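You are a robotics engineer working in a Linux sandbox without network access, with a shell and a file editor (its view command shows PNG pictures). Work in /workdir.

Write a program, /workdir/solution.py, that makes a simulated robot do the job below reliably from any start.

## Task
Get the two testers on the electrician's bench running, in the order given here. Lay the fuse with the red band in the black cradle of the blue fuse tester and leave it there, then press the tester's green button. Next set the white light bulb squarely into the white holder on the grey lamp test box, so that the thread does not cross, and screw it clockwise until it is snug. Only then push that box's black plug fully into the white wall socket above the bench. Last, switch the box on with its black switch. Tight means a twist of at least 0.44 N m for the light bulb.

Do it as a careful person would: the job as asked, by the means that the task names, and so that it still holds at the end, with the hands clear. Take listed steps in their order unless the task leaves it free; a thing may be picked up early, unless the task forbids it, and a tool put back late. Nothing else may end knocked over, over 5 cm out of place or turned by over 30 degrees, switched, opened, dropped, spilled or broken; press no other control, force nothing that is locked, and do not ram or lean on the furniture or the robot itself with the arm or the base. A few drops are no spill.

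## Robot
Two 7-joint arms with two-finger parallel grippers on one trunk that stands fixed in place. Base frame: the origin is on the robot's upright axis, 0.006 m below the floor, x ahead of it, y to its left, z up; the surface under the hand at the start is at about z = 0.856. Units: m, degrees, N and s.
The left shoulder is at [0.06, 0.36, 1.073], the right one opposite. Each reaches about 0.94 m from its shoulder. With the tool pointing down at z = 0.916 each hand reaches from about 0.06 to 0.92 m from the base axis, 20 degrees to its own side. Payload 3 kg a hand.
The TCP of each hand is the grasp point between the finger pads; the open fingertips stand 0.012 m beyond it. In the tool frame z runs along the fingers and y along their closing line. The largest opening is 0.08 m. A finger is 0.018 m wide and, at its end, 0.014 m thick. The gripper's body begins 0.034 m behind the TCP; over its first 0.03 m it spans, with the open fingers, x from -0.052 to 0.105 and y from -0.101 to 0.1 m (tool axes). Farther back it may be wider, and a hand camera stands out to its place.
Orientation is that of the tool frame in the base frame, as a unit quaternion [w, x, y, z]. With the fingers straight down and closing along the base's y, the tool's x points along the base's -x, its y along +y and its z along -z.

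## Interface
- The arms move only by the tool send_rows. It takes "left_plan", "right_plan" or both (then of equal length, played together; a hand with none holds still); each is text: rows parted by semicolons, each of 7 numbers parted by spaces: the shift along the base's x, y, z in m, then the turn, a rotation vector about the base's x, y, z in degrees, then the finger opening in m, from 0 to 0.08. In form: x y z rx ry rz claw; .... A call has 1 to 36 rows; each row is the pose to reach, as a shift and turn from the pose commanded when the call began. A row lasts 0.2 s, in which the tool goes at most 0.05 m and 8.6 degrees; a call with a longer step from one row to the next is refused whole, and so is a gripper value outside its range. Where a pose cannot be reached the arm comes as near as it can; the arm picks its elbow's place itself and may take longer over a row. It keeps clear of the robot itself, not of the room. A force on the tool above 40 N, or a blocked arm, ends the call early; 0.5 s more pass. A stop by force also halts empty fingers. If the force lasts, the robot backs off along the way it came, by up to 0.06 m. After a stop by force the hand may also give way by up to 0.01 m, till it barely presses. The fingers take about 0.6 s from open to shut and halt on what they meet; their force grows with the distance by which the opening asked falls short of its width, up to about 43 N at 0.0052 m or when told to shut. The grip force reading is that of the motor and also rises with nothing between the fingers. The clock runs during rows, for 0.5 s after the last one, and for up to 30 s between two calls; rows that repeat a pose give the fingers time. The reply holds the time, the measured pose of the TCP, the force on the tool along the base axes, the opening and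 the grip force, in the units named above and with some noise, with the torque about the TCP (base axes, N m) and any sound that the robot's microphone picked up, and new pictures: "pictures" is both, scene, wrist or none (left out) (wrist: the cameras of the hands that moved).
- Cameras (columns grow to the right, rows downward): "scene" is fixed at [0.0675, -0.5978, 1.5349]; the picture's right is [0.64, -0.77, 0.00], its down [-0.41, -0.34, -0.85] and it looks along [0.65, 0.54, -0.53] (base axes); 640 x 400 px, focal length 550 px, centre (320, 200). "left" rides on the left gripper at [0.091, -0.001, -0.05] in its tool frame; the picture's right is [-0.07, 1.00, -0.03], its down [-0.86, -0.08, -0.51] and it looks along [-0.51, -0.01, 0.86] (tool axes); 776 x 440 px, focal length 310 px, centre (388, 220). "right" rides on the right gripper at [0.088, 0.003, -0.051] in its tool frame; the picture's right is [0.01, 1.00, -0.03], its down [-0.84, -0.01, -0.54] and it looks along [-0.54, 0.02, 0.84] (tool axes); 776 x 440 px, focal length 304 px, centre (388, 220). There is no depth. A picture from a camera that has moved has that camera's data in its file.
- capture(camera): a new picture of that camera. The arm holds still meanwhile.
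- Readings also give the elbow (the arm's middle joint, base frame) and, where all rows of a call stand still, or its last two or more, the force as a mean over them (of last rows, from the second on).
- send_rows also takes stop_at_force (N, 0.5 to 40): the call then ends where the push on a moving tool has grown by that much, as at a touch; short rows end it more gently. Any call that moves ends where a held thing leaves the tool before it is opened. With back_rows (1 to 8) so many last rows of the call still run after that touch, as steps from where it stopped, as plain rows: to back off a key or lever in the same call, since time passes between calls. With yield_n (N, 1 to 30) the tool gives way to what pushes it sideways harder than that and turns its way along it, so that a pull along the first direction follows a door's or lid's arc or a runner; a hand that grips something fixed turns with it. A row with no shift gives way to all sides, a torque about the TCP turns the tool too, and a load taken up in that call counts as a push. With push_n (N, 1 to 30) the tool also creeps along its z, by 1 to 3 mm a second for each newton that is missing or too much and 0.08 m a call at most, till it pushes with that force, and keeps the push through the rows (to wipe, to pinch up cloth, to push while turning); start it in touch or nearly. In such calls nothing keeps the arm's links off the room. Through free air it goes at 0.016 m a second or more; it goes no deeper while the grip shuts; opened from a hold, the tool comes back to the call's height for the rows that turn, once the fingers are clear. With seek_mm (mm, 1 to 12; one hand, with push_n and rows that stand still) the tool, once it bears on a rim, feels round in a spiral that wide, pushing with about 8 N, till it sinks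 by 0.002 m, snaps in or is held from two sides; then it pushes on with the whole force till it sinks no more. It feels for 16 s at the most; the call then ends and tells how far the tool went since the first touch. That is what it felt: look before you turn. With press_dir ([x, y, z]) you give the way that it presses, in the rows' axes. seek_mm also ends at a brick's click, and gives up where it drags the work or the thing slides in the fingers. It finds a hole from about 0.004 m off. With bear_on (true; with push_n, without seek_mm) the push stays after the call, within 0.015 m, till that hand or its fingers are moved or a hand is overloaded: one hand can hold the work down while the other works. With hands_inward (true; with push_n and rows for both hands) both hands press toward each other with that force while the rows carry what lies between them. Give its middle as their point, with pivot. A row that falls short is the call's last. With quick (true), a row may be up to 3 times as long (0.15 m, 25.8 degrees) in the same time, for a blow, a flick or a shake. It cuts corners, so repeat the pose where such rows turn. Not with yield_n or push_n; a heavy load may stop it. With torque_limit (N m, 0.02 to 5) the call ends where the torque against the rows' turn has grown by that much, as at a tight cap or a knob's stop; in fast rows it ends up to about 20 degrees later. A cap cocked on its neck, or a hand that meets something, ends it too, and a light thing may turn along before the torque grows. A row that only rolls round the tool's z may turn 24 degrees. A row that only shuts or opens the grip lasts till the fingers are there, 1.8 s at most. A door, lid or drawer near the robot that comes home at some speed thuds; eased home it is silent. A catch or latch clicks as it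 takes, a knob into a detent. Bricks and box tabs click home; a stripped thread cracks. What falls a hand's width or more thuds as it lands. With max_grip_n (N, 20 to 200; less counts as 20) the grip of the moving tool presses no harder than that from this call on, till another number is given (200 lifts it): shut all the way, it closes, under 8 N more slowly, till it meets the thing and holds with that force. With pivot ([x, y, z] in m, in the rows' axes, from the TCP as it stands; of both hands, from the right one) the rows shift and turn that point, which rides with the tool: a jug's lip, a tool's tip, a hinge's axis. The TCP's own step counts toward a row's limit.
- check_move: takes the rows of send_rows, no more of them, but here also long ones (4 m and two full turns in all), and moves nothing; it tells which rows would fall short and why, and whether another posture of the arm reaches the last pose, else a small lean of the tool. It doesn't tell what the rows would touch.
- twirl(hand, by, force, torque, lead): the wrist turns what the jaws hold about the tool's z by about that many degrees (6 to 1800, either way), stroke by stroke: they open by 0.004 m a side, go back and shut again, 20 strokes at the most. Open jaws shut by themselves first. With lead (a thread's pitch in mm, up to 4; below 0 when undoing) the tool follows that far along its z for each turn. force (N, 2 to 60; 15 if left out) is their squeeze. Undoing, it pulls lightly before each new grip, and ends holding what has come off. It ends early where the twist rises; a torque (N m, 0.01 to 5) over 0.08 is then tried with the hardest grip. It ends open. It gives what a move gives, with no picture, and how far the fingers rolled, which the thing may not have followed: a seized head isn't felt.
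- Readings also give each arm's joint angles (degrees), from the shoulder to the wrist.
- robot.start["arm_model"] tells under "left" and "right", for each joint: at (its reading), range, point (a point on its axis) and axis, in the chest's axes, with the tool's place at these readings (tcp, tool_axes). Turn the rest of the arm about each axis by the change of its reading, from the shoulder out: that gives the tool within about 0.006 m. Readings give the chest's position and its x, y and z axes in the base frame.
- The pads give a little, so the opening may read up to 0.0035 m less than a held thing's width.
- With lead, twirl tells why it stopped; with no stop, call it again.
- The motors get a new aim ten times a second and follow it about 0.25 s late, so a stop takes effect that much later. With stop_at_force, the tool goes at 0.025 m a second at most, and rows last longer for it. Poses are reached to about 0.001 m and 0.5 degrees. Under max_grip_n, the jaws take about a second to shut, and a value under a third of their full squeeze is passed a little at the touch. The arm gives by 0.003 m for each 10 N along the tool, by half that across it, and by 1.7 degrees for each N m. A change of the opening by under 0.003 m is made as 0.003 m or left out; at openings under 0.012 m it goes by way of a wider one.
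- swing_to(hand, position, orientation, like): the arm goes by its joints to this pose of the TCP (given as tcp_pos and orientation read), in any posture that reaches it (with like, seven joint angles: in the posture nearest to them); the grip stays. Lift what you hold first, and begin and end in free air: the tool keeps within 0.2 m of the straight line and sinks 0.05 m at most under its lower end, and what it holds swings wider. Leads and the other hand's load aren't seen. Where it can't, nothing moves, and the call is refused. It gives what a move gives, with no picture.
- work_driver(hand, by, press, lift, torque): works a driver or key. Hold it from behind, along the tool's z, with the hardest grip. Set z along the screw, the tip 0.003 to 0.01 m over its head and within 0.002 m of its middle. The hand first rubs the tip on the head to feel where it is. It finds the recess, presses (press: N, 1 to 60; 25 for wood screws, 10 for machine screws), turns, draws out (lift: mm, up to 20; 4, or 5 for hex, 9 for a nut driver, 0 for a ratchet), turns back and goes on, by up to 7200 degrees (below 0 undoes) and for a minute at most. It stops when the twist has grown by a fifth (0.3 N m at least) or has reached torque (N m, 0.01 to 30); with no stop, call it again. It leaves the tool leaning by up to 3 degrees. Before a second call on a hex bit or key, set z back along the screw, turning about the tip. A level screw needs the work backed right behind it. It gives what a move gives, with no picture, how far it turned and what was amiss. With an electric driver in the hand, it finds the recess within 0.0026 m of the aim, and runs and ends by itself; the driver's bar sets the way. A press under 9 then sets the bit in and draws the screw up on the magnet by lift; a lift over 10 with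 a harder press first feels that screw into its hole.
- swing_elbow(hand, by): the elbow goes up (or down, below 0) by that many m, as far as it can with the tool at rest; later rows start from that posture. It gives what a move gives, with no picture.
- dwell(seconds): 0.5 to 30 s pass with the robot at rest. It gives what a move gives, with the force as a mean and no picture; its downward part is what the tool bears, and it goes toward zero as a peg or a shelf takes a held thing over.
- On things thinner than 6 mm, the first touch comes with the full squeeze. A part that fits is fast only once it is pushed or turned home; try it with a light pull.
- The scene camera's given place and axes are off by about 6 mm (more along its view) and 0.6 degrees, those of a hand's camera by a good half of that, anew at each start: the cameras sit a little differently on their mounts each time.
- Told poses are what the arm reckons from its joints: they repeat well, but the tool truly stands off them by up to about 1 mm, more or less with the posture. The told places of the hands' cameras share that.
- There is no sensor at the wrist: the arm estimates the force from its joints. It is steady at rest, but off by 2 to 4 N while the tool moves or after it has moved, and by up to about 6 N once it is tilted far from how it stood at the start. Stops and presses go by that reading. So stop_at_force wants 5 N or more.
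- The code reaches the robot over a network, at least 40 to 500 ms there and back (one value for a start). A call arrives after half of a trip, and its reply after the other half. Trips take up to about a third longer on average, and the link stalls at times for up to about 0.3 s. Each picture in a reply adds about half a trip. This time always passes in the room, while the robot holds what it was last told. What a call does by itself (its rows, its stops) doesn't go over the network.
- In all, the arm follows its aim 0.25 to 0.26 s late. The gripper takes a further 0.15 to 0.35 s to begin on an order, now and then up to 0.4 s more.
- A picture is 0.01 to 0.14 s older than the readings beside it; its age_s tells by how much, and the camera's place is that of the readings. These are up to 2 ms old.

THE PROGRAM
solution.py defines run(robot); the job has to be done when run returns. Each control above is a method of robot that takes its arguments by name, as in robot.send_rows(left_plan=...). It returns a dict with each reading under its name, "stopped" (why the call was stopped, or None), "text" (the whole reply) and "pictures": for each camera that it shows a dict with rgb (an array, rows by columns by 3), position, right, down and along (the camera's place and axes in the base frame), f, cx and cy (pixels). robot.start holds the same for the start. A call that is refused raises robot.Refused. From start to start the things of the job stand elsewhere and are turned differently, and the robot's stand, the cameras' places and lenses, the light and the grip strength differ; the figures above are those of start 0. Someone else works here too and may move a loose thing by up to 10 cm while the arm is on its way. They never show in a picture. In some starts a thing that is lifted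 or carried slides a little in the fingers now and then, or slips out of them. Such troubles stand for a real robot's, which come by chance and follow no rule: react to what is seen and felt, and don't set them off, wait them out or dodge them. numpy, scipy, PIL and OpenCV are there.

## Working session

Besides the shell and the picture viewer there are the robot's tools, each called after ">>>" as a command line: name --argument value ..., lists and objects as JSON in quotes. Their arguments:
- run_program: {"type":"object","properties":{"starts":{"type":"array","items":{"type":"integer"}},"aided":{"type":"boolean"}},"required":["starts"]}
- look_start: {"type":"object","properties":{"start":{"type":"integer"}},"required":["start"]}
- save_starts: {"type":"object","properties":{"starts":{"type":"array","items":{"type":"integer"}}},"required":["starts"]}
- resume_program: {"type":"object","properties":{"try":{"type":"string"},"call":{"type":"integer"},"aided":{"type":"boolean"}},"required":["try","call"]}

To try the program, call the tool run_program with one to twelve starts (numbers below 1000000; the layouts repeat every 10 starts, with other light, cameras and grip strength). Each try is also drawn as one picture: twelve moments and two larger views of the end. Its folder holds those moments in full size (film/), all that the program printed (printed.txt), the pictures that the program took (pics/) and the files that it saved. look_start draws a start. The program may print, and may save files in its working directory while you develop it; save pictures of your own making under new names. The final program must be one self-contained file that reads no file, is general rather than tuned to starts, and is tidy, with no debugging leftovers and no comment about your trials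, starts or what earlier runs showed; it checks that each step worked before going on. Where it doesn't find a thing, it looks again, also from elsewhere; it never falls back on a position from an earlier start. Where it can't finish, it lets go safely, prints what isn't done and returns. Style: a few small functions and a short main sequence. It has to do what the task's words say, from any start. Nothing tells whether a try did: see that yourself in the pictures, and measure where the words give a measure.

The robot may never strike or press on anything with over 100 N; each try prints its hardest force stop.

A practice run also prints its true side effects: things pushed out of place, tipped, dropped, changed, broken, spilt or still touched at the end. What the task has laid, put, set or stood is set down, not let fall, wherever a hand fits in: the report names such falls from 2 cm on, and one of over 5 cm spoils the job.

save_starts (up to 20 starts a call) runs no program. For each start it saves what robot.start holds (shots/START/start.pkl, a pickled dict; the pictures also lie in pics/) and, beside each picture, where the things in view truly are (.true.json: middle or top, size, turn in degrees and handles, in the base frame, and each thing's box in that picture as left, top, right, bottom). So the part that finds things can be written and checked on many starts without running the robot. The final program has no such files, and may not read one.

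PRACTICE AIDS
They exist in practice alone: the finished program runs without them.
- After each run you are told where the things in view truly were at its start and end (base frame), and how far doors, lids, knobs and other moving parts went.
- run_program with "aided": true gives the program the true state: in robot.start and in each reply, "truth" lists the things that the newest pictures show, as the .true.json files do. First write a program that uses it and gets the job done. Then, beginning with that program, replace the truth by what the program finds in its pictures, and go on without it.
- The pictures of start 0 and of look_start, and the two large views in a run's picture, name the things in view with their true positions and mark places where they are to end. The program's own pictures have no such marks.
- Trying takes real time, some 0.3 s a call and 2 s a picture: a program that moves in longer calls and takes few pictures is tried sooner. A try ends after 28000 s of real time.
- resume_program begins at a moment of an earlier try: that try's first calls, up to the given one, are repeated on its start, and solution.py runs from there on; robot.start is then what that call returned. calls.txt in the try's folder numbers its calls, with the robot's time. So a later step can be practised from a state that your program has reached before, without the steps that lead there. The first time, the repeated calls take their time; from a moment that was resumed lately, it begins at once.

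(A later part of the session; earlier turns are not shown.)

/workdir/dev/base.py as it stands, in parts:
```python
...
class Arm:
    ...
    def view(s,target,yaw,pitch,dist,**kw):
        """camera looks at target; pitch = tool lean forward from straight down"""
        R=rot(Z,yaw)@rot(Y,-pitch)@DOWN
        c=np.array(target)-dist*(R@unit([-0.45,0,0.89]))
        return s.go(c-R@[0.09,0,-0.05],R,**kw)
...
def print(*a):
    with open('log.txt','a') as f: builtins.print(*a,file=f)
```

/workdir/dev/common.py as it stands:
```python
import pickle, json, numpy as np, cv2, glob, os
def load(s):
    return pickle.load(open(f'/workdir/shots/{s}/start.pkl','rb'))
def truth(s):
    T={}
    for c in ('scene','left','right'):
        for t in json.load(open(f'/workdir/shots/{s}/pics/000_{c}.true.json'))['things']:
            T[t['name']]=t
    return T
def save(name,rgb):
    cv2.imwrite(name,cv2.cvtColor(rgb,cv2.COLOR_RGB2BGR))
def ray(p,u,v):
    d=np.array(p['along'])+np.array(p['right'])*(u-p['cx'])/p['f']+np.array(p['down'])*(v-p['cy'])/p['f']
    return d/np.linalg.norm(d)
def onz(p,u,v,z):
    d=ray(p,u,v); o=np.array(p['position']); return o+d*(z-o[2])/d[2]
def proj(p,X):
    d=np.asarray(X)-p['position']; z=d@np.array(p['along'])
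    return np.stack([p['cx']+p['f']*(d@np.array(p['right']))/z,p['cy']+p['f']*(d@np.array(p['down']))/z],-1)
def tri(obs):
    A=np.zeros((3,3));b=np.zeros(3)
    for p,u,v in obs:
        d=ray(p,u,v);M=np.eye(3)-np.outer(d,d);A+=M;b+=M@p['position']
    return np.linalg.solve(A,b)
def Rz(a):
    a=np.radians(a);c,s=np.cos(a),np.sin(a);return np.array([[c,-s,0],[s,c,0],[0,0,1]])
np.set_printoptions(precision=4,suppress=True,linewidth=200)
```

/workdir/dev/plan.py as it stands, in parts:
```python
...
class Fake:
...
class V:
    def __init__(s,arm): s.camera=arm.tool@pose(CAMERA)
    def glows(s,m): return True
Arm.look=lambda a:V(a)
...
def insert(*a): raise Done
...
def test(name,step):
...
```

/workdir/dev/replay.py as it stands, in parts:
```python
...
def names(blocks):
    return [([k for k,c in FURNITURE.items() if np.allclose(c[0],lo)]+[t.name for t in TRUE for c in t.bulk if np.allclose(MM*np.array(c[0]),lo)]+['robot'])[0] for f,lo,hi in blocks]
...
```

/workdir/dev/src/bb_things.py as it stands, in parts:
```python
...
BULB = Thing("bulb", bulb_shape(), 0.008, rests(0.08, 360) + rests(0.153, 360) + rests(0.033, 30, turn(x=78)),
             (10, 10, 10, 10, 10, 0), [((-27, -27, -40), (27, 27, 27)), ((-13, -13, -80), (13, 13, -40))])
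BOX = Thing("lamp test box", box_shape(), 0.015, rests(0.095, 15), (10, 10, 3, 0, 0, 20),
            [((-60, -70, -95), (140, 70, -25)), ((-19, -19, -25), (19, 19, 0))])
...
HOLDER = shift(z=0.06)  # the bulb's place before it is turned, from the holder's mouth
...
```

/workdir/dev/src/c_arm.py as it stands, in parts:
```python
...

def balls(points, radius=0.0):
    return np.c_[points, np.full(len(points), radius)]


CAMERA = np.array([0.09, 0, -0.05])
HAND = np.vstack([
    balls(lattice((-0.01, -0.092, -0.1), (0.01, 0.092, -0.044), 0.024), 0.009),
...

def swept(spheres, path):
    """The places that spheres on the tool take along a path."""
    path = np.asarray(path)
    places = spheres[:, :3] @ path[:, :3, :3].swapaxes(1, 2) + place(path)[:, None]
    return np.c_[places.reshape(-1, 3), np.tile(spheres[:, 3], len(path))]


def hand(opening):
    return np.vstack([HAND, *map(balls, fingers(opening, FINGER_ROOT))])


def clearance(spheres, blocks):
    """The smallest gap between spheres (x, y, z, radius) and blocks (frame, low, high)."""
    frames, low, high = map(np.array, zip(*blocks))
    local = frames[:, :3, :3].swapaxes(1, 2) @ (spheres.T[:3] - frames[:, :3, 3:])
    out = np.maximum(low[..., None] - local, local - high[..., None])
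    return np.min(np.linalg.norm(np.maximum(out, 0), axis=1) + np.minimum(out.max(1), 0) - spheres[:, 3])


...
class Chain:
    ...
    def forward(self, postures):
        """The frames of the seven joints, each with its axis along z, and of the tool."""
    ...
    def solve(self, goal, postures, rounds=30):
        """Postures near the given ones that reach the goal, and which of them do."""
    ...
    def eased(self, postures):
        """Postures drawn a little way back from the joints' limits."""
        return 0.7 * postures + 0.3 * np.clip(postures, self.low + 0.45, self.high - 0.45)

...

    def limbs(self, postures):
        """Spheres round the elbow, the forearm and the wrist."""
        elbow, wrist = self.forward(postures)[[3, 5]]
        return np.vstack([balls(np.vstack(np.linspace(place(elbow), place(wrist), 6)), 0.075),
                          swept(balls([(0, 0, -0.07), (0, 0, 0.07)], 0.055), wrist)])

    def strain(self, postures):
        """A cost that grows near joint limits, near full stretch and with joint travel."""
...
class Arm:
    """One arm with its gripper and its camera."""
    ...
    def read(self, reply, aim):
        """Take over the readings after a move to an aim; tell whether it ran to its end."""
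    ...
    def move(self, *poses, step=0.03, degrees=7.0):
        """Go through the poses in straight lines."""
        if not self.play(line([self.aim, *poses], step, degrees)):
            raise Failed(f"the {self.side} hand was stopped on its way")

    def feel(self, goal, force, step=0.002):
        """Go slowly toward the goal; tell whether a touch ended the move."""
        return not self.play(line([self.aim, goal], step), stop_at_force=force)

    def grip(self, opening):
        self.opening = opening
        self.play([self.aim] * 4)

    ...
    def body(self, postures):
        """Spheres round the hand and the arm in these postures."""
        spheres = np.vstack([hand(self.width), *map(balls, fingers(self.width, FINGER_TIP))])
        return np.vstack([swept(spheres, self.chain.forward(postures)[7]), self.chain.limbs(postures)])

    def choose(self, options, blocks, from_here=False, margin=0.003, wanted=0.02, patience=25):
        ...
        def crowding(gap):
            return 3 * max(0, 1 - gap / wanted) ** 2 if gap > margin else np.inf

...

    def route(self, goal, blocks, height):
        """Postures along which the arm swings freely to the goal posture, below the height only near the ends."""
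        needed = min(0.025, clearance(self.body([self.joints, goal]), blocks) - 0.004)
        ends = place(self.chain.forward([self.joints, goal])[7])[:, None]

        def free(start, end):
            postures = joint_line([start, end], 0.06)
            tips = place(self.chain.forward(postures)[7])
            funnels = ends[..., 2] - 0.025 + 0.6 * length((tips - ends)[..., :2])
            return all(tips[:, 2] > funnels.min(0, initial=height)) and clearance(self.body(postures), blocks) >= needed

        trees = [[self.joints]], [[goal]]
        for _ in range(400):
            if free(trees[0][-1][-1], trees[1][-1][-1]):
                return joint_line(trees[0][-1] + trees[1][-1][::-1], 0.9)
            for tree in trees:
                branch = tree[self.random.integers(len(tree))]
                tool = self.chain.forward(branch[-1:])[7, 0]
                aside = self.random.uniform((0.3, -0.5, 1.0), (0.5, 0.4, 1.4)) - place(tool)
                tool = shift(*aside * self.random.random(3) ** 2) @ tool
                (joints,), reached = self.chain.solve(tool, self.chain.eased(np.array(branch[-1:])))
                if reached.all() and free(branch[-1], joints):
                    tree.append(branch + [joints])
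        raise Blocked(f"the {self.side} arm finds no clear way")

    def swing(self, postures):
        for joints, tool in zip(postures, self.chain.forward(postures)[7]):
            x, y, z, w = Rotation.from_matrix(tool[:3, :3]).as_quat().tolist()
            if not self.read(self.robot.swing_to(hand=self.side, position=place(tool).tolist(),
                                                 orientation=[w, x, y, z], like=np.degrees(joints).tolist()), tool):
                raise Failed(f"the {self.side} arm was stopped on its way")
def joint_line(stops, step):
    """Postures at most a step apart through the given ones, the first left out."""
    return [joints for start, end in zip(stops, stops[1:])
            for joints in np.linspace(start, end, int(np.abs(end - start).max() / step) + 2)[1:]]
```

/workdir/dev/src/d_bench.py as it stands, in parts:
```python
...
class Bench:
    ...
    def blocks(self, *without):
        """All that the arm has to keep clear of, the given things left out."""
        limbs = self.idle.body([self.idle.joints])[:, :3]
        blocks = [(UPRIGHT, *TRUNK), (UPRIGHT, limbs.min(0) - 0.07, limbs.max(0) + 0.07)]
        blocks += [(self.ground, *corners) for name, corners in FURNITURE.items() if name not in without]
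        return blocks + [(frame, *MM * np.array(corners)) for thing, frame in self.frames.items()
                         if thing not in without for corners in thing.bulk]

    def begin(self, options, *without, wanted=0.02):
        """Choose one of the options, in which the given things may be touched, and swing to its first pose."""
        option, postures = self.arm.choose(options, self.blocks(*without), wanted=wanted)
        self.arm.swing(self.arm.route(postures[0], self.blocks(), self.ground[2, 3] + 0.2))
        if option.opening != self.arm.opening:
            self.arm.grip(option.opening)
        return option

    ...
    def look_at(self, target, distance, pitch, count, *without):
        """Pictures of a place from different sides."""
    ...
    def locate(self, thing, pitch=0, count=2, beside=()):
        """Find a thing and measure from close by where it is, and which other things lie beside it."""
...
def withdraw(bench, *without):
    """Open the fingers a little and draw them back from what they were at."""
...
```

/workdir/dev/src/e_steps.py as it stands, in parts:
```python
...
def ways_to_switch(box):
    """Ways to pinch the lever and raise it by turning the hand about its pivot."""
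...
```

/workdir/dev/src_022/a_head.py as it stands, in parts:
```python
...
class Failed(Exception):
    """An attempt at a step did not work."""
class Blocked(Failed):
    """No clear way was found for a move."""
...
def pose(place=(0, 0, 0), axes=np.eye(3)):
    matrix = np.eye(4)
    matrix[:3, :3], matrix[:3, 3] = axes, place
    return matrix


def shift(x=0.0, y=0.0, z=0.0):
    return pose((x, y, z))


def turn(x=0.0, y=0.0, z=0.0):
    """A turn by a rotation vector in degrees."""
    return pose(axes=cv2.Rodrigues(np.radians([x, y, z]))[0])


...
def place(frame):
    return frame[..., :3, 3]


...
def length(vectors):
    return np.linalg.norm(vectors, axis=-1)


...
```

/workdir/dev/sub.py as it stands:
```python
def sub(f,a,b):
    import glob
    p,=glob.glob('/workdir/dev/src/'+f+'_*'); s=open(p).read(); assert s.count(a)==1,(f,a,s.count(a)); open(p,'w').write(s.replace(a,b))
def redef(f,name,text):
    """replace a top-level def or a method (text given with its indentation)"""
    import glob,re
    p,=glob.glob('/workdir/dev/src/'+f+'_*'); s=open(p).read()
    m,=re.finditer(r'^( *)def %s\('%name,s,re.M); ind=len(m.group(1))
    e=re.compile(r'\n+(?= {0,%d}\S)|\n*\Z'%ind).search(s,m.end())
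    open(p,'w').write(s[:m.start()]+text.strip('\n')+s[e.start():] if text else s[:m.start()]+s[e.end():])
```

```bash
cd /workdir && cat > /tmp/t2.py <<'E'
import sys; sys.path.insert(0,'/workdir/dev')
import plan
from plan import *
from replay import names
_r=Arm.route
def route(self,goal,blocks,height):
    try: return _r(self,goal,blocks,height)
    except Blocked:
        N=names(blocks)
        pickle.dump((self.joints,goal,blocks,height,N,self.width),open('/tmp/route.pkl','wb'))
        raise
Arm.route=route
b=test(sys.argv[1],'all')
E
python3 /tmp/t2.py 3 >/dev/null; cat > /tmp/t3.py <<'E'
import sys; sys.path.insert(0,'/workdir/dev')
from plan import *
q,goal,blocks,height,N,w=pickle.load(open('/tmp/route.pkl','rb'))
a=Arm(Fake(),'right'); a.joints=q; a.width=w
T=a.chain.forward([q])[7,0]
for d in [(-.02,0,0),(-.05,0,.02),(-.1,0,.06),(-.05,0,.1),(0,0,.05),(-.2,0,.15),(-.05,-.03,.05),(-.05,.05,.1)]:
    (j,),ok=a.chain.solve(shift(*d)@T,a.chain.eased(q[None]))
    P=joint_line([q,j],.06); c=[clearance(a.body(P),[b]) for b in blocks]
    print(d,ok,sorted((round(x*1000),n) for x,n in zip(c,N))[:3])
print(height)
E
python3 /tmp/t3.py
```

```text
(-0.02, 0, 0) [ True] [(8, 'plug'), (13, 'wall socket'), (23, 'bulb')]
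(-0.05, 0, 0.02) [ True] [(1, 'bulb'), (6, 'plug'), (14, 'drawer cabinet')]
(-0.1, 0, 0.06) [ True] [(-3, 'drawer cabinet'), (2, 'bulb'), (6, 'plug')]
(-0.05, 0, 0.1) [ True] [(-33, 'drawer cabinet'), (4, 'plug'), (11, 'wall socket')]
(0, 0, 0.05) [ True] [(-21, 'drawer cabinet'), (3, 'wall socket'), (6, 'plug')]
(-0.2, 0, 0.15) [ True] [(-19, 'drawer cabinet'), (2, 'plug'), (13, 'wall socket')]
(-0.05, -0.03, 0.05) [ True] [(-2, 'drawer cabinet'), (-2, 'plug'), (15, 'wall socket')]
(-0.05, 0.05, 0.1) [ True] [(-34, 'drawer cabinet'), (12, 'wall socket'), (13, 'lamp test box')]
1.055
```

```bash
cd /workdir && cat > /tmp/t3.py <<'E'
import sys; sys.path.insert(0,'/workdir/dev')
from plan import *
q,goal,blocks,height,N,w=pickle.load(open('/tmp/route.pkl','rb'))
a=Arm(Fake(),'right'); a.joints=q; a.width=w
def route(self, goal, blocks, height,noise,slope):
        needed = min(0.025, clearance(self.body([self.joints, goal]), blocks) - 0.004)
        ends = place(self.chain.forward([self.joints, goal])[7])[:, None]
        def free(start, end):
            postures = joint_line([start, end], 0.06)
            tips = place(self.chain.forward(postures)[7])
            funnels = ends[..., 2] - 0.025 + slope * length((tips - ends)[..., :2])
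            return all(tips[:, 2] > funnels.min(0, initial=height)) and clearance(self.body(postures), blocks) >= needed
        trees = [[self.joints]], [[goal]]
        for n in range(400):
            if free(trees[0][-1][-1], trees[1][-1][-1]):
                return n
            for tree in trees:
                branch = tree[self.random.integers(len(tree))]
                tool = self.chain.forward(branch[-1:])[7, 0]
                aside = self.random.uniform((0.3, -0.5, 1.0), (0.5, 0.4, 1.4)) - place(tool)
                tool = shift(*aside * self.random.random(3) ** 2) @ tool
                (joints,), reached = self.chain.solve(tool, self.chain.eased(self.random.normal(branch[-1:],noise)))
                if reached.all() and free(branch[-1], joints):
                    tree.append(branch + [joints])
        return -len(trees[0])
for noise,slope in((0,.6),(.15,.6),(.3,.6),(.5,.6),(0,.4),(.3,.4)):
    t=time.time(); print(noise,slope,[route(a,goal,blocks,height,noise,slope) for i in range(12)],round(time.time()-t))
E
python3 /tmp/t3.py
```

```text
0 0.6 [214, -12, -8, 153, -9, 294, -10, -8, -13, -11, -12, -6] 35
0.15 0.6 [-8, -15, -7, 182, -14, -9, -9, 181, -3, -8, -12, -8] 35
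0.3 0.6 [375, 117, 24, -200, 70, 134, 221, -12, -10, 284, -10, 225] 22
0.5 0.6 [223, -7, 140, 125, 265, 281, -14, 185, 87, 229, 125, 302] 21
0 0.4 [-7, -6, -9, -11, -6, -6, 158, -10, 169, 61, -8, -8] 25
0.3 0.4 [-7, -20, 127, 45, -10, -133, 248, 44, 238, 156, -10, -7] 21
```

```bash
cd /workdir && python3 - <<'E'
import sys; sys.path.insert(0,'dev')
from sub import *
sub('c','return 3 * max(0, 1 - gap / wanted) ** 2 if','return 5 * max(0, 1 - gap / wanted) ** 3 if')
E
mkdir -p /tmp/routes; cp /tmp/route.pkl /tmp/routes/a.pkl; cat > /tmp/t2.py <<'E'
import sys; sys.path.insert(0,'/workdir/dev')
import plan
from plan import *
from replay import names
_r=Arm.route; k=[0]
def route(self,goal,blocks,height):
    t=time.process_time()
    try: return _r(self,goal,blocks,height)
    finally:
        if time.process_time()-t>.4:
            k[0]+=1; pickle.dump((self.joints,goal,blocks,height,names(blocks),self.width),open('/tmp/routes/%s_%d.pkl'%(sys.argv[1],k[0]),'wb'))
Arm.route=route
b=test(sys.argv[1],'all')
E
printf '%s\n' 3 13 23 1 2 4 6 7 18 9 | timeout 560 xargs -P2 -n1 python3 /tmp/t2.py; ls /tmp/routes
```

```text
ok  13 all [c2.9 39/31/+0.5>39/31/+0.5 gap4 o54 n7 0s] put plug [-0.17 -0.05] 116 [c1.1 26/40/-0.6>12/40/-0.6 gap60 o60 n7 1s] put lamp test box [-0.16  0.21] -15 [c2.5 90/60/-0.9>30/60/-0.9 gap11 o80 n8 3s] [c2.3 23/30/+0.5>-3/60/-0.9 gap24 o54 n9 3s] [c1.6 53/47/+0.7>16/17/+0.1 gap13 o30 n6 0s] calls 249 51s
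BAD 3 all box(-0.16,0.19,-1) plug(-0.03,0.07,116) bulb(-0.27,0.38,3) [c2.9 39/31/+0.5>39/31/+0.5 gap4 o54 n7 1s] put plug [-0.17 -0.05] 116 [c0.8 -4/20/-0.3>-11/20/-0.3 gap11 o60 n7 1s] put lamp test box [-0.18  0.19] -8 [c2.5 60/60/-0.9>-0/60/-0.9 gap10 o80 n8 2s] [c1.8 23/0/+0.0>-3/90/+1.0 gap27 o54 n9 3s] [c0.2 79/50/+0.8>79/14/+0.2 gap9 o30 n6 0s] FAILED: the right arm finds no clear way calls 178 52s
ok  1 all [c1.5 29/40/+0.6>29/40/+0.6 gap14 o54 n7 1s] put plug [-0.17 -0.02] -59 [c3.3 60/50/-0.8>-5/50/-0.8 gap4 o80 n8 2s] [c1.4 -151/20/+0.3>-2/70/-0.9 gap15 o54 n9 2s] [c0.0 -17/40/+0.6>-17/4/+0.1 gap14 o30 n6 0s] calls 198 38s
ok  23 all [c2.9 39/31/+0.5>39/31/+0.5 gap4 o54 n7 0s] put plug [-0.17 -0.05] 116 [c1.1 26/40/-0.6>12/40/-0.6 gap60 o60 n7 0s] put lamp test box [-0.16  0.21] -15 [c2.5 90/60/-0.9>30/60/-0.9 gap11 o80 n8 2s] [c2.0 23/20/-0.3>-3/70/+0.9 gap19 o54 n9 3s] [c1.6 53/47/+0.7>16/17/+0.1 gap13 o30 n6 0s] calls 207 47s
ok  2 all [c0.5 -51/0/-0.0>-51/0/-0.0 gap55 o54 n7 12s] put plug [-0.14 -0.17] -135 [c2.0 0/40/-0.6>-60/40/-0.6 gap13 o80 n8 6s] [c3.7 79/30/-0.5>18/71/+0.6 gap15 o68 n9 2s] [c0.1 -88/45/+0.7>-88/9/+0.2 gap17 o30 n6 0s] calls 150 49s
ok  4 all [c4.0 1/21/-0.3>1/21/-0.3 gap16 o68 n7 2s] put plug [-0.17 -0.02] 14 [c3.9 90/60/-0.9>-5/60/-0.9 gap12 o80 n8 1s] [c1.8 -71/20/+0.3>5/70/-0.9 gap15 o54 n9 3s] [c0.2 -46/50/+0.8>-46/14/+0.2 gap12 o30 n6 0s] calls 195 62s
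ok  6 all [c0.6 30/20/-0.3>9/20/-0.3 gap24 o60 n7 0s] put lamp test box [-0.17  0.13] -19 [c2.0 0/40/-0.6>-60/40/-0.6 gap16 o80 n8 3s] [c3.2 50/30/-0.5>50/30/-0.5 gap15 o68 n7 2s] put plug [-0.14 -0.08] -88 [c3.2 130/20/+0.3>14/77/-0.6 gap27 o68 n9 2s] [c0.2 69/50/+0.8>69/14/+0.2 gap10 o30 n6 0s] calls 170 39s
BAD 18 all box(-0.17,0.04,10) plug(-0.03,0.18,115) bulb(-0.26,0.40,2) [c0.1 98/0/-0.0>84/0/-0.0 gap40 o60 n7 1s] put lamp test box [-0.17  0.05] -4 [c2.5 0/30/-0.5>-35/30/-0.5 gap16 o80 n8 9s] FAILED: the right arm finds no clear way calls 137 33s
ok  7 all [c5.2 3/31/-0.5>3/31/-0.5 gap12 o58 n7 1s] put plug [-0.17 -0.02] -18 [c3.2 90/60/-0.9>-30/60/-0.9 gap12 o80 n8 1s] [c1.6 -103/20/+0.3>5/70/-0.9 gap16 o54 n9 3s] [c0.1 -27/45/+0.7>-27/9/+0.2 gap17 o30 n6 0s] calls 189 56s
ok  9 all [c1.8 0/30/-0.5>-60/30/-0.5 gap12 o80 n8 1s] [c4.2 21/30/-0.5>30/71/+0.6 gap24 o68 n9 1s] [c0.1 10/35/+0.6>-170/1/-0.0 gap10 o30 n6 0s] calls 147 9s
13_1.pkl
13_2.pkl
13_3.pkl
18_1.pkl
18_2.pkl
18_3.pkl
18_4.pkl
18_5.pkl
18_6.pkl
1_1.pkl
1_2.pkl
2_1.pkl
3_1.pkl
3_2.pkl
4_1.pkl
9_1.pkl
a.pkl
```

```bash
cd /workdir && cat > /tmp/t3.py <<'E'
import sys; sys.path.insert(0,'/workdir/dev')
from plan import *
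a=Arm(Fake(),'right')
for f in sorted(glob.glob('/tmp/routes/*')):
    q,goal,blocks,height,N,w=pickle.load(open(f,'rb')); a.joints=q; a.width=w
    print(f[12:-4])
    for j in(q,goal):
        c=[clearance(a.body([j]),[b]) for b in blocks]
        print('   ',np.degrees(j).round(),place(a.chain.forward([j])[7,0]).round(2),sorted((round(x*1000),n) for x,n in zip(c,N))[:3])
print(np.degrees(a.chain.low),np.degrees(a.chain.high))
E
python3 /tmp/t3.py
```

```text
13_1
    [ -3. -59.  -6. 143.  -3.  81.  -7.] [ 0.34 -0.42  1.25] [(75, 'robot'), (283, 'drawer cabinet'), (285, 'side wall')]
    [ 37.  21. -38. 128.  -2.  -3.  22.] [ 0.72 -0.37  0.98] [(35, 'drawer cabinet'), (39, 'lamp test box'), (57, 'lamp test box')]
13_2
    [ 24.  -7.   1. 139.  38.  28. -65.] [ 0.55 -0.12  1.04] [(43, 'drawer cabinet'), (85, 'bulb'), (86, 'robot')]
    [-64.  60.  80. 134.   4.  24. -91.] [ 0.58 -0.12  0.96] [(22, 'lamp test box'), (25, 'bulb'), (46, 'lamp test box')]
13_3
    [  -1.    3.   -5.  129.   69.   49. -115.] [ 0.63 -0.33  1.03] [(54, 'bulb'), (72, 'drawer cabinet'), (100, 'bulb')]
    [-65.  49.  61. 119.  12.  16.  76.] [ 0.71 -0.39  0.9 ] [(29, 'parts bin'), (29, 'plug'), (31, 'bench')]
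18_1
    [ 61.  25. -53. 126.  -3.   3.  36.] [ 0.71 -0.26  0.99] [(26, 'drawer cabinet'), (57, 'lamp test box'), (80, 'lamp test box')]
    [-22.  17.  29. 128.  11.  -3. -23.] [ 0.71 -0.3   0.99] [(25, 'drawer cabinet'), (41, 'lamp test box'), (59, 'lamp test box')]
18_2
    [ 61.  25. -53. 126.  -3.   3.  36.] [ 0.71 -0.26  0.99] [(26, 'drawer cabinet'), (57, 'lamp test box'), (80, 'lamp test box')]
    [-22.  17.  29. 128.  11.  -3. -23.] [ 0.71 -0.3   0.99] [(25, 'drawer cabinet'), (41, 'lamp test box'), (59, 'lamp test box')]
18_3
    [ 61.  25. -53. 126.  -3.   3.  36.] [ 0.71 -0.26  0.99] [(26, 'drawer cabinet'), (60, 'lamp test box'), (76, 'lamp test box')]
    [-71.  64.  91.  99. -49.  66. -37.] [ 0.73 -0.39  1.07] [(36, 'wall socket'), (40, 'back wall'), (57, 'drawer cabinet')]
18_4
    [ 61.  25. -53. 126.  -3.   3.  36.] [ 0.71 -0.26  0.99] [(26, 'drawer cabinet'), (60, 'lamp test box'), (76, 'lamp test box')]
    [-22.  17.  29. 128.  11.  -3. -23.] [ 0.71 -0.3   0.99] [(25, 'drawer cabinet'), (38, 'lamp test box'), (48, 'lamp test box')]
18_5
    [ -3. -12.  -2. 139.   5.  23.  -9.] [ 0.61 -0.41  1.1 ] [(49, 'bulb'), (55, 'drawer cabinet'), (118, 'bulb')]
    [ 61.  25. -53. 126.  -3.   3.  36.] [ 0.71 -0.26  0.99] [(26, 'drawer cabinet'), (31, 'bulb'), (62, 'lamp test box')]
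18_6
    [ 61.  25. -53. 126.  -3.   3.  36.] [ 0.71 -0.26  0.99] [(26, 'drawer cabinet'), (31, 'bulb'), (60, 'lamp test box')]
    [-71.  64.  91.  99. -49.  66. -37.] [ 0.73 -0.39  1.07] [(29, 'bulb'), (36, 'wall socket'), (40, 'back wall')]
1_1
    [  2.  25.  24. 113.  14.  -7. -26.] [ 0.74 -0.08  1.03] [(4, 'bulb'), (16, 'drawer cabinet'), (59, 'bulb')]
    [ -2.   1.  -4. 137. -13.  18.  20.] [ 0.63 -0.41  1.01] [(105, 'plug'), (111, 'parts bin'), (115, 'drawer cabinet')]
1_2
    [ 27.  16.   5. 112. -73.  36. 102.] [ 0.67 -0.05  1.04] [(56, 'bulb'), (59, 'drawer cabinet'), (101, 'bulb')]
    [-60.  62.  78. 124.  -1.   2. -72.] [ 0.71 -0.17  1.01] [(58, 'lamp test box'), (64, 'drawer cabinet'), (73, 'bulb')]
2_1
    [ -85.   64.   77.  120.   -4.  -10. -190.] [ 0.75 -0.55  1.04] [(39, 'parts bin'), (54, 'bulb'), (74, 'lamp test box')]
    [ -9. -12.   3. 143. -19.  14.  26.] [ 0.6  -0.41  1.08] [(81, 'bulb'), (86, 'drawer cabinet'), (122, 'robot')]
3_1
    [  -3.  -15.  -30.  153.   89.   48. -136.] [ 0.49 -0.51  1.01] [(60, 'socket plates'), (74, 'bulb'), (80, 'bench')]
    [-54.  42.  25.  90.  31.  73.  54.] [ 0.66 -0.6   0.91] [(17, 'plug'), (19, 'wall socket'), (42, 'bench')]
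3_2
    [-36.  29.  15. 105.   9.  50.  73.] [ 0.66 -0.57  0.9 ] [(10, 'plug'), (10, 'wall socket'), (20, 'lamp test box')]
    [-10. -28.   1. 138.  -2.  50.   7.] [ 0.52 -0.44  1.17] [(32, 'drawer cabinet'), (130, 'bulb'), (133, 'robot')]
4_1
    [-13.  39.  20. 102.   3. -29. -15.] [ 0.86 -0.34  1.05] [(65, 'plug'), (67, 'parts bin'), (84, 'wall socket')]
    [ 61.  55. -42.  65. -17.  49.  79.] [0.78 0.05 1.02] [(26, 'drawer cabinet'), (50, 'bulb'), (57, 'robot')]
9_1
    [ -74.   60.   79.  130.   -3.  -19. -187.] [ 0.73 -0.36  1.04] [(36, 'parts bin'), (77, 'plug'), (93, 'side wall')]
    [  8. -18.  23. 143. -34.  33.  72.] [ 0.51 -0.12  1.08] [(64, 'robot'), (80, 'bulb'), (113, 'drawer cabinet')]
a
    [-50.  33.  32. 105.  -3.  48.  88.] [ 0.67 -0.56  0.9 ] [(5, 'wall socket'), (9, 'plug'), (20, 'lamp test box')]
    [-10. -35.   4. 154.  -6.  27.  14.] [ 0.51 -0.41  1.15] [(62, 'drawer cabinet'), (92, 'robot'), (127, 'bulb')]
[-164.  -99. -164.    6. -164.  -33. -209.] [164.  99. 164. 174. 164. 179. 119.]
```

```bash
cd /workdir && cat > /tmp/t3.py <<'E'
import sys; sys.path.insert(0,'/workdir/dev')
from plan import *
a=Arm(Fake(),'right')
def route(self, goal, blocks, height,noise,mode):
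        def lowest(postures):
            tools = self.chain.forward(postures)[7]
            return np.c_[place(tools)[:, :2], (swept(hand(0), tools) @ (0, 0, 1, -1)).reshape(len(tools), -1).min(1)]
        needed = min(0.025, clearance(self.body([self.joints, goal]), blocks) - 0.004)
        ends = lowest([self.joints, goal])[:, None]
        def free(start, end):
            postures = joint_line([start, end], 0.06)
            tips = lowest(postures)
            funnels = ends[..., 2] - 0.025 + .5 * length((tips - ends)[..., :2])
            return all(tips[:, 2] > funnels.min(0, initial=height)) and clearance(self.body(postures), blocks) >= needed
        trees = [[self.joints]], [[goal]]
        if free(self.joints,goal): return 0
        for n in range(1,600):
            for tree,other in (trees,trees[::-1]):
                branch = tree[int(len(tree)*self.random.random()**(.5 if mode&2 else 1))]
                tool = self.chain.forward(branch[-1:])[7, 0]
                aside = self.random.uniform((0.3, -0.5, 1.0), (0.5, 0.4, 1.4)) - place(tool)
                tool = shift(*aside * self.random.random(3) ** 2) @ tool
                if mode&4: tool=tool@turn(*self.random.normal(0,8,3))
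                (joints,), reached = self.chain.solve(tool, self.chain.eased(self.random.normal(branch[-1:],noise)))
                if reached.all() and free(branch[-1], joints):
                    tree.append(branch + [joints])
                    near=min(other,key=lambda b:length(b[-1]-joints)) if mode&1 else other[-1]
                    if free(joints,near[-1]): return n
        return 999
C=[pickle.load(open(f,'rb')) for f in sorted(glob.glob('/tmp/routes/*'))]
for noise,mode in eval(sys.argv[1]):
    t=time.time(); R=[]
    for q,goal,blocks,height,N,w in C:
        a.joints=q; a.width=w; R.append([route(a,goal,blocks,height-.08,noise,mode) for i in range(6)])
    R=np.array(R); print(noise,mode,R.max(1),(R==999).sum(),R.mean().round(),round(time.time()-t),flush=True)
E
python3 /tmp/t3.py '(0,0),(.4,0),(.4,1),(.4,2)' & python3 /tmp/t3.py '(.4,3),(.4,4),(.4,6),(.4,7)'; wait
```

```text
0.4 3 [  3  16  42  38  37 111  46  17  55   2  40  88  24 999  24  87 999] 6 84.0 43
0.4 4 [ 12  49  79  29  43  28  32  52  64   7  57  35  30 422  29  82 138] 0 34.0 24
0 0 [ 19  27 107 999 160 999 999  23 999   6  45  20  37 999  26  57 999] 15 194.0 75
0.4 6 [  2  18  27  45 184  44  18  17  87  16  37  64  71 999  18  33 114] 2 45.0 29
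0.4 0 [  5  30  30  96  26  26  67  32  81   7  47  69  63 999  37 134 349] 5 83.0 44
0.4 7 [ 19  16  60  16  28 398  30   8  49  14  56  37  32 999  30  31 370] 3 60.0 35
0.4 1 [  9  11  34  30  18 212  90  40 203   5  40 151  35 999  30  96 999] 7 105.0 51
0.4 2 [  4  46  22  28 124 238  35  18 120  23  22  48  46 999  27  73 430] 3 71.0 42
```

```bash
cd /workdir && python3 - <<'E'
import sys; sys.path.insert(0,'dev')
from sub import *
redef('c','balls','''
def balls(points, radius=0.0):
    return np.insert(np.asarray(points, float), 3, radius, axis=-1)
''')
redef('c','swept','''
def swept(spheres, path):
    """Spheres that ride on the tool, for each pose of a path."""
    path = np.asarray(path)
    return balls(spheres[:, :3] @ path[:, :3, :3].swapaxes(1, 2) + place(path)[:, None], spheres[:, 3])
''')
sub('c','(spheres.T[:3] - frames[:, :3, 3:])','(spheres.T[:3] - frames[:, :3, 3:])')
sub('c','''    frames, low, high = map(np.array, zip(*blocks))
''','''    frames, low, high = map(np.array, zip(*blocks))
    spheres = spheres.reshape(-1, 4)
''')
redef('c','limbs','''
    def limbs(self, postures):
        """Spheres round the elbow, the forearm and the wrist."""
        elbow, wrist = self.forward(postures)[[3, 5]]
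        return np.hstack([balls(np.linspace(place(elbow), place(wrist), 6, axis=1), 0.075),
                          swept(balls([(0, 0, -0.07), (0, 0, 0.07)], 0.055), wrist)])
''')
sub('c','return np.vstack([swept(spheres, self.chain.forward(postures)[7]), self.chain.limbs(postures)])','return np.hstack([swept(spheres, self.chain.forward(postures)[7]), self.chain.limbs(postures)])')
sub('d','self.idle.body([self.idle.joints])[:, :3]','self.idle.body([self.idle.joints])[0, :, :3]')
redef('c','route','''
    def route(self, goal, blocks, height):
        """Postures by which to swing to the goal: close to the blocks or below the height only near the ends."""
        def free(start, end):
            postures = joint_line([start, end], 0.06)
            spheres, away = self.body(postures), length(place(self.chain.forward(postures)[7]) - tips)
            high = (spheres @ BOTTOM).min(1) > np.min(lows - 0.025 + 0.4 * away, 0, initial=height)
            spheres[..., 3] += np.min(gaps - 0.004 + 0.05 * away, 0, initial=0.025)[:, None]
            return high.all() and clearance(spheres, blocks) > 0

        ends = [self.joints, goal]
        tips = place(self.chain.forward(ends)[7])[:, None]
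        lows = (self.body(ends) @ BOTTOM).min(1, keepdims=True)
        gaps = np.array([[clearance(spheres, blocks)] for spheres in self.body(ends)])
        outward, inward = trees = [[[end]] for end in ends]
        for tree in islice(cycle(trees), 3000):
            branch = tree[self.random.integers(len(tree))]
            tree.append(branch + [joints for joints in self.stray(branch[-1]) if free(branch[-1], joints)])
            if free(outward[-1][-1], inward[-1][-1]):
                return joint_line(shortcut(outward[-1] + inward[-1][::-1], free), 0.9)
        raise Blocked(f"the {self.side} arm finds no clear way")

    def stray(self, joints):
        """A random posture, if one is found, between the given one and the free space before the trunk."""
        tool = self.chain.forward([joints])[7, 0]
        aside = (self.random.uniform((0.3, -0.5, 1.0), (0.5, 0.4, 1.4)) - place(tool)) * self.random.random(3) ** 2
        tool = pose(aside) @ tool @ turn(*self.random.normal(0, 8, 3))
        postures, reached = self.chain.solve(tool, self.chain.eased(self.random.normal([joints], 0.4)))
        return postures[reached]
''')
sub('c','''CAMERA = np.array([0.09, 0, -0.05])
''','''BOTTOM = np.array([0, 0, 1, -1])  # gives a sphere's lowest height
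CAMERA = np.array([0.09, 0, -0.05])
''')
s=open('dev/src/c_arm.py').read().rstrip('\n')+'''


def shortcut(stops, free):
    """The stops without those that can be skipped."""
    last = next((n for n in range(len(stops) - 1, 1, -1) if free(stops[0], stops[n])), 1)
    return stops[:1] + shortcut(stops[last:], free) if stops else []


'''
open('dev/src/c_arm.py','w').write(s)
E
cat > /tmp/t3.py <<'E'
import sys; sys.path.insert(0,'/workdir/dev')
from plan import *
a=Arm(Fake(),'right'); a.random=np.random.default_rng(int(sys.argv[1]))
for f in sorted(glob.glob('/tmp/routes/*')):
    q,goal,blocks,height,N,w=pickle.load(open(f,'rb')); a.joints=q; a.width=w; R=[]
    for i in range(6):
        t=time.time()
        try: n=len(a.route(goal,blocks,height-.08))
        except Blocked: n='X'
        R.append('%s/%.1f'%(n,time.time()-t))
    print(f[12:-4],*R)
E
python3 /tmp/t3.py 0
```

```text
13_1 3/0.0 4/0.1 4/0.1 3/0.0 3/0.0 3/0.0
13_2 8/0.2 5/0.1 5/0.2 5/0.0 7/0.2 6/0.3
13_3 6/0.2 6/0.1 8/0.1 6/0.3 4/0.3 6/0.3
18_1 3/0.0 5/0.2 4/0.1 5/0.3 3/0.3 3/0.2
18_2 5/0.5 3/0.1 6/0.3 3/0.6 3/0.1 3/0.2
18_3 9/1.7 9/1.4 9/0.7 8/2.2 10/0.3 9/2.1
18_4 5/0.0 5/0.2 3/0.1 6/0.2 6/0.1 7/0.1
18_5 3/0.0 3/0.1 5/0.0 3/0.1 3/0.4 5/0.3
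18_6 11/1.0 12/4.2 10/0.3 11/1.0 12/3.5 9/0.6
1_1 2/0.0 3/0.3 2/0.2 5/0.0 3/0.3 2/0.0
1_2 6/0.2 5/0.3 6/0.2 7/0.4 7/0.2 6/0.2
2_1 11/0.2 10/1.3 8/0.5 11/1.0 7/1.6 8/0.0
3_1 5/0.8 5/0.2 5/1.0 6/0.9 5/0.1 6/0.1
3_2 X/13.8 3/12.1 X/13.9 X/14.1 X/13.4 X/13.4
4_1 7/0.0 5/0.3 5/0.1 5/0.1 5/0.3 3/0.1
9_1 9/1.9 10/0.2 10/0.3 8/0.3 8/0.6 7/2.3
a 3/1.6 X/20.8 X/14.9 4/5.3 4/4.4 4/11.3
```

```bash
cd /workdir && python3 - <<'E'
import sys; sys.path.insert(0,'dev')
from sub import *
sub('c','''            branch = tree[self.random.integers(len(tree))]
            tree.append(branch + [joints for joints in self.stray(branch[-1]) if free(branch[-1], joints)])
            if free(outward[-1][-1], inward[-1][-1]):
                return joint_line(shortcut(outward[-1] + inward[-1][::-1], free), 0.9)
''','''            if free(outward[-1][-1], inward[-1][-1]):
                return joint_line(shortcut(outward[-1] + inward[-1][::-1], free), 0.9)
            branch = tree[self.random.integers(len(tree))]
            tree += [branch + [joints] for joints in self.stray(branch[-1]) if free(branch[-1], joints)]
''')
sub('c','islice(cycle(trees), 3000)','islice(cycle(trees), 1000)')
redef('c','stray','''
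    def stray(self, joints):
        """A few random postures between the given one and the free space before the trunk."""
        tool = self.chain.forward([joints])[7, 0]
        aside = (self.random.uniform((0.3, -0.5, 1.0), (0.5, 0.4, 1.4)) - place(tool)) * self.random.random(3) ** 2
        tool = pose(aside) @ tool @ turn(*self.random.normal(0, 8, 3))
        postures, reached = self.chain.solve(tool, self.chain.eased(self.random.normal(joints, 0.4, (3, 7))))
        return postures[reached]
''')
E
python3 /tmp/t3.py 0 > /tmp/o0 & python3 /tmp/t3.py 1 > /tmp/o1; wait; paste /tmp/o0 /tmp/o1
```

```text
13_1 3/0.0 3/0.1 4/0.2 3/0.1 4/0.1 3/0.0	13_1 4/0.1 3/0.1 4/0.0 4/0.3 4/0.1 3/0.0
13_2 6/0.2 4/0.0 12/0.2 6/0.1 6/0.2 7/0.1	13_2 6/0.1 7/0.2 7/0.1 5/0.4 8/0.4 5/0.0
13_3 9/0.5 5/0.0 10/0.3 5/0.1 6/0.1 6/0.1	13_3 6/0.1 7/0.5 8/0.8 5/0.1 6/0.3 7/0.1
18_1 5/0.1 5/0.0 7/0.2 5/0.3 6/0.2 10/0.3	18_1 4/0.4 5/0.3 4/0.4 8/0.7 3/0.2 3/0.3
18_2 5/0.4 5/0.0 3/0.1 7/0.5 4/0.0 9/0.5	18_2 6/0.1 2/1.2 12/0.8 11/0.4 3/0.3 5/0.2
18_3 9/0.2 10/0.2 9/0.6 14/1.4 7/0.8 12/1.1	18_3 11/0.4 9/0.2 10/0.3 7/0.8 11/0.8 9/0.4
18_4 8/0.4 6/0.4 12/0.5 5/0.1 16/2.7 7/0.2	18_4 8/0.2 3/0.1 4/0.4 12/0.3 5/0.3 7/0.1
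18_5 7/0.2 3/0.1 3/0.1 6/0.2 5/0.1 6/0.1	18_5 6/0.2 9/0.2 7/0.1 3/0.1 4/0.2 5/0.2
18_6 13/0.7 10/0.6 12/0.8 9/0.3 9/0.3 10/1.2	18_6 10/0.3 9/1.2 9/1.4 9/0.4 11/0.7 8/0.4
1_1 2/0.2 3/0.0 2/0.1 3/0.0 4/0.0 3/0.3	1_1 3/0.0 7/0.1 3/0.0 3/0.0 3/0.0 3/0.0
1_2 8/0.6 7/0.3 7/0.3 7/0.3 8/0.3 10/0.5	1_2 8/0.6 5/0.2 9/0.2 7/0.7 6/0.1 9/0.3
2_1 9/0.1 8/0.2 8/0.3 11/0.1 9/0.2 7/0.2	2_1 9/0.3 9/0.2 8/0.3 9/0.2 10/0.1 9/0.7
3_1 13/0.8 6/0.1 7/0.7 7/1.5 5/0.2 5/0.7	3_1 5/1.2 5/0.1 5/0.4 5/0.2 6/0.5 5/1.6
3_2 X/7.1 X/8.1 6/4.3 X/6.9 5/6.0 7/6.7	3_2 4/1.3 X/7.1 X/6.8 5/1.7 X/7.4 7/2.6
4_1 4/0.1 8/0.1 10/0.2 6/0.1 4/0.1 5/0.2	4_1 5/0.0 8/0.3 5/0.1 10/0.1 4/0.2 4/0.1
9_1 9/0.2 7/0.2 10/0.4 10/0.5 10/0.5 8/0.4	9_1 8/0.1 7/0.2 9/0.7 12/0.3 11/0.3 8/0.1
a 5/0.9 3/0.3 5/1.2 10/1.4 5/1.2 5/2.2	a 3/0.9 5/0.6 6/2.3 4/0.7 5/0.6 5/1.0
```

```bash
cd /workdir && python3 - <<'E'
import sys; sys.path.insert(0,'dev')
from sub import *
sub('c','''            spheres, away = self.body(postures), length(place(self.chain.forward(postures)[7]) - tips)
''','''            spheres, away = self.body(postures), rigour * length(place(self.chain.forward(postures)[7]) - tips)
''')
sub('c','for tree in islice(cycle(trees), 1000):','for tree, rigour in zip(cycle(trees), np.geomspace(1, 0.1, 1500)):')
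sub('c','lows - 0.025 + 0.4 * away','lows - 0.025 + 0.5 * away')
sub('c','gaps - 0.004 + 0.05 * away','gaps - 0.004 + 0.08 * away')
sub('d','self.ground[2, 3] + 0.2))','self.ground[2, 3] + 0.14))')
E
sed -i 's/height-.08/height-.06/' /tmp/t3.py
python3 /tmp/t3.py 0 > /tmp/o0 & python3 /tmp/t3.py 1 > /tmp/o1; wait; paste /tmp/o0 /tmp/o1
```

```text
13_1 3/0.0 3/0.1 3/0.0 4/0.1 3/0.0 7/0.1	13_1 6/0.1 3/0.1 4/0.0 4/0.3 4/0.1 3/0.0
13_2 5/0.1 5/0.2 4/0.1 8/0.1 8/0.1 7/0.3	13_2 6/0.1 9/0.2 7/0.1 9/0.4 7/0.2 4/0.2
13_3 4/0.1 10/0.7 6/0.0 10/0.2 5/0.2 9/0.4	13_3 10/0.7 5/0.0 6/0.3 7/0.8 6/0.1 6/0.1
18_1 5/0.9 10/0.7 6/0.8 6/0.2 6/0.1 9/0.7	18_1 9/0.8 8/0.2 6/0.1 5/0.3 3/0.2 12/0.5
18_2 3/0.1 8/0.6 8/0.2 8/0.6 4/0.2 6/0.5	18_2 3/0.4 4/0.4 4/0.0 3/0.1 6/0.6 9/0.3
18_3 11/2.5 13/1.3 11/1.3 9/0.2 11/1.0 13/0.5	18_3 15/2.0 14/2.2 10/2.1 9/0.3 12/0.6 10/1.2
18_4 4/0.2 7/0.1 3/0.3 5/0.6 6/0.3 6/0.1	18_4 6/0.4 13/0.3 3/0.8 9/0.7 6/0.4 5/0.2
18_5 9/1.1 4/0.9 4/0.1 4/0.2 4/0.1 4/0.1	18_5 4/0.4 4/0.0 3/0.1 4/0.1 4/0.1 3/0.2
18_6 8/0.7 14/1.3 10/3.4 9/0.4 9/0.3 9/0.6	18_6 13/0.4 15/1.6 10/0.8 12/0.2 13/0.3 12/0.2
1_1 5/0.4 4/0.1 2/0.0 3/0.4 5/0.4 2/0.1	1_1 4/0.1 3/0.2 2/0.1 3/0.1 4/0.6 3/0.2
1_2 7/0.8 8/0.5 10/0.6 6/0.4 9/1.1 7/0.4	1_2 9/0.6 10/0.3 6/0.6 7/0.7 5/0.3 5/0.2
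2_1 10/0.4 8/1.0 7/0.3 10/0.2 9/0.4 9/0.2	2_1 9/0.3 10/0.2 10/0.2 9/0.3 8/0.3 10/0.3
3_1 7/0.8 5/0.1 5/1.2 5/0.4 6/0.3 7/0.9	3_1 6/0.2 6/0.3 5/0.6 6/0.5 8/1.0 5/0.3
3_2 6/3.8 3/1.7 9/5.7 10/4.1 9/1.9 9/6.1	3_2 4/6.3 11/3.1 10/3.5 X/12.0 5/1.2 7/2.0
4_1 6/0.2 7/0.1 7/0.1 8/0.0 6/0.1 8/0.0	4_1 6/0.2 7/0.4 7/0.2 8/0.3 8/0.1 5/0.1
9_1 7/0.6 10/0.2 10/0.4 9/0.7 9/1.9 8/1.0	9_1 9/0.1 9/0.6 11/0.6 9/0.8 7/1.1 9/0.2
a 4/0.8 12/1.8 10/0.9 7/1.9 7/3.3 4/1.5	a 4/0.4 9/1.7 13/1.8 4/2.5 5/1.6 6/0.8
```

```bash
cd /workdir && T=570 dev/pp all 8 3 18 13 23 0 1 2 4 5 6 7 9 14 19 | cut -c1-420
```

```text
ok  3 all [c2.9 39/31/+0.5>39/31/+0.5 gap4 o54 n7 1s] put plug [-0.17 -0.05] 116 [c0.8 -4/20/-0.3>-11/20/-0.3 gap11 o60 n7 1s] put lamp test box [-0.18  0.19] -8 [c2.5 60/60/-0.9>-0/60/-0.9 gap10 o80 n8 2s] [c1.8 23/0/+0.0>-3/90/+1.0 gap27 o54 n9 3s] [c0.2 79/50/+0.8>79/14/+0.2 gap9 o30 n6 0s] calls 167 62s
ok  18 all [c0.1 98/0/-0.0>84/0/-0.0 gap40 o60 n7 1s] put lamp test box [-0.17  0.05] -4 [c3.5 -7/34/-0.5>-7/34/-0.5 gap4 o54 n7 1s] put plug [-0.12 -0.2 ] 115 [c2.5 0/30/-0.5>-35/30/-0.5 gap16 o80 n8 8s] [c4.3 -27/30/-0.5>22/71/+0.6 gap10 o68 n9 2s] [c0.2 84/50/+0.8>84/14/+0.2 gap13 o30 n6 0s] calls 203 231s
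ok  8 all [c0.1 8/0/-0.0>-6/0/-0.0 gap50 o60 n7 1s] put lamp test box [-0.17  0.04] -4 [c6.2 -39/41/-0.6>51/41/-0.6 gap13 o68 n7 1s] put plug [-0.12 -0.14] -155 [c2.0 30/40/-0.6>-30/40/-0.6 gap13 o80 n8 8s] [c4.7 63/40/-0.6>31/66/+0.5 gap9 o68 n9 1s] [c1.6 65/47/+0.7>28/17/+0.1 gap13 o30 n6 0s] calls 187 302s
ok  13 all [c2.9 39/31/+0.5>39/31/+0.5 gap4 o54 n7 0s] put plug [-0.17 -0.05] 116 [c1.1 26/40/-0.6>12/40/-0.6 gap60 o60 n7 1s] put lamp test box [-0.16  0.21] -15 [c2.5 90/60/-0.9>30/60/-0.9 gap11 o80 n8 2s] [c2.3 23/30/+0.5>-3/60/-0.9 gap24 o54 n9 3s] [c1.6 53/47/+0.7>16/17/+0.1 gap13 o30 n6 0s] calls 188 48s
ok  23 all [c2.9 39/31/+0.5>39/31/+0.5 gap4 o54 n7 0s] put plug [-0.17 -0.05] 116 [c1.1 26/40/-0.6>12/40/-0.6 gap60 o60 n7 0s] put lamp test box [-0.16  0.21] -15 [c2.5 90/60/-0.9>30/60/-0.9 gap11 o80 n8 2s] [c2.0 23/20/-0.3>-3/70/+0.9 gap19 o54 n9 2s] [c1.6 53/47/+0.7>16/17/+0.1 gap13 o30 n6 0s] calls 185 45s
ok  0 all [c1.8 0/30/-0.5>-60/30/-0.5 gap23 o80 n8 1s] [c2.0 62/20/+0.3>7/70/-0.9 gap27 o54 n9 3s] [c0.2 97/50/+0.8>97/14/+0.2 gap13 o30 n6 0s] calls 114 13s
ok  1 all [c1.5 29/40/+0.6>29/40/+0.6 gap14 o54 n7 1s] put plug [-0.17 -0.02] -59 [c3.3 60/50/-0.8>-5/50/-0.8 gap4 o80 n8 2s] [c1.4 -151/20/+0.3>-2/70/-0.9 gap15 o54 n9 2s] [c0.0 -17/40/+0.6>-17/4/+0.1 gap14 o30 n6 0s] calls 142 36s
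ok  2 all [c0.5 -51/0/-0.0>-51/0/-0.0 gap55 o54 n7 11s] put plug [-0.14 -0.17] -135 [c2.0 0/40/-0.6>-60/40/-0.6 gap13 o80 n8 5s] [c3.7 79/30/-0.5>18/71/+0.6 gap15 o68 n9 2s] [c0.1 -88/45/+0.7>-88/9/+0.2 gap17 o30 n6 0s] calls 139 47s
ok  5 all [c1.8 0/30/-0.5>-60/30/-0.5 gap22 o80 n8 1s] [c2.0 -42/20/+0.3>-4/70/-0.9 gap7 o54 n9 2s] [c0.1 42/45/+0.7>42/9/+0.2 gap17 o30 n6 0s] calls 127 10s
ok  4 all [c4.0 1/21/-0.3>1/21/-0.3 gap16 o68 n7 2s] put plug [-0.17 -0.02] 14 [c3.9 90/60/-0.9>-5/60/-0.9 gap12 o80 n8 1s] [c1.8 -71/20/+0.3>5/70/-0.9 gap15 o54 n9 3s] [c0.2 -46/50/+0.8>-46/14/+0.2 gap12 o30 n6 0s] calls 158 58s
ok  6 all [c0.6 30/20/-0.3>9/20/-0.3 gap24 o60 n7 0s] put lamp test box [-0.17  0.13] -19 [c2.0 0/40/-0.6>-60/40/-0.6 gap16 o80 n8 3s] [c3.2 50/30/-0.5>50/30/-0.5 gap15 o68 n7 2s] put plug [-0.14 -0.08] -88 [c3.2 130/20/+0.3>14/77/-0.6 gap27 o68 n9 2s] [c0.2 69/50/+0.8>69/14/+0.2 gap10 o30 n6 0s] calls 153 37s
ok  9 all [c1.8 0/30/-0.5>-60/30/-0.5 gap12 o80 n8 1s] [c4.2 21/30/-0.5>30/71/+0.6 gap24 o68 n9 1s] [c0.1 10/35/+0.6>-170/1/-0.0 gap10 o30 n6 0s] calls 115 7s
ok  7 all [c5.2 3/31/-0.5>3/31/-0.5 gap12 o58 n7 1s] put plug [-0.17 -0.02] -18 [c3.2 90/60/-0.9>-30/60/-0.9 gap12 o80 n8 1s] [c1.6 -103/20/+0.3>5/70/-0.9 gap16 o54 n9 3s] [c0.1 -27/45/+0.7>-27/9/+0.2 gap17 o30 n6 0s] calls 151 55s
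ok  19 all [c1.8 0/30/-0.5>-60/30/-0.5 gap12 o80 n8 1s] [c4.2 21/30/-0.5>30/71/+0.6 gap24 o68 n9 1s] [c0.1 10/35/+0.6>-170/1/-0.0 gap10 o30 n6 0s] calls 109 6s
ok  14 all [c4.0 1/21/-0.3>1/21/-0.3 gap16 o68 n7 1s] put plug [-0.17 -0.02] 14 [c3.2 90/60/-0.9>-30/60/-0.9 gap12 o80 n8 1s] [c1.8 -71/20/+0.3>5/70/-0.9 gap15 o54 n9 3s] [c0.2 -46/50/+0.8>-46/14/+0.2 gap12 o30 n6 0s] calls 156 60s
```

```bash
cd /workdir && python3 - <<'E'
import sys; sys.path.insert(0,'dev')
from sub import *
redef('e','switch_on','''
def switch_on(bench):
    def lit():
        bulb = place(bench.frames[BOX] @ HOLDER)
        return any(view.glows(bulb) for view in bench.look_at(bulb, 0.25, 20, 2, BULB))

    if lit():
        return
    way = bench.begin(ways_to_switch(bench.locate(BOX, 20)))
    bench.arm.feel(way.poses[1], 8)
    bench.arm.grip(0)
    bench.arm.move(*way.poses[2:], step=0.003, degrees=4)
    withdraw(bench)
    if not lit():
        raise Failed("the bulb does not light")
''')
E
sed -i 's/    def glows(s,m): return True/    def glows(s,m): return any("o30" in o for o in OUT)/' dev/plan.py; dev/mk; cp -r dev/src dev/src_023
```

```text
(no output)
```

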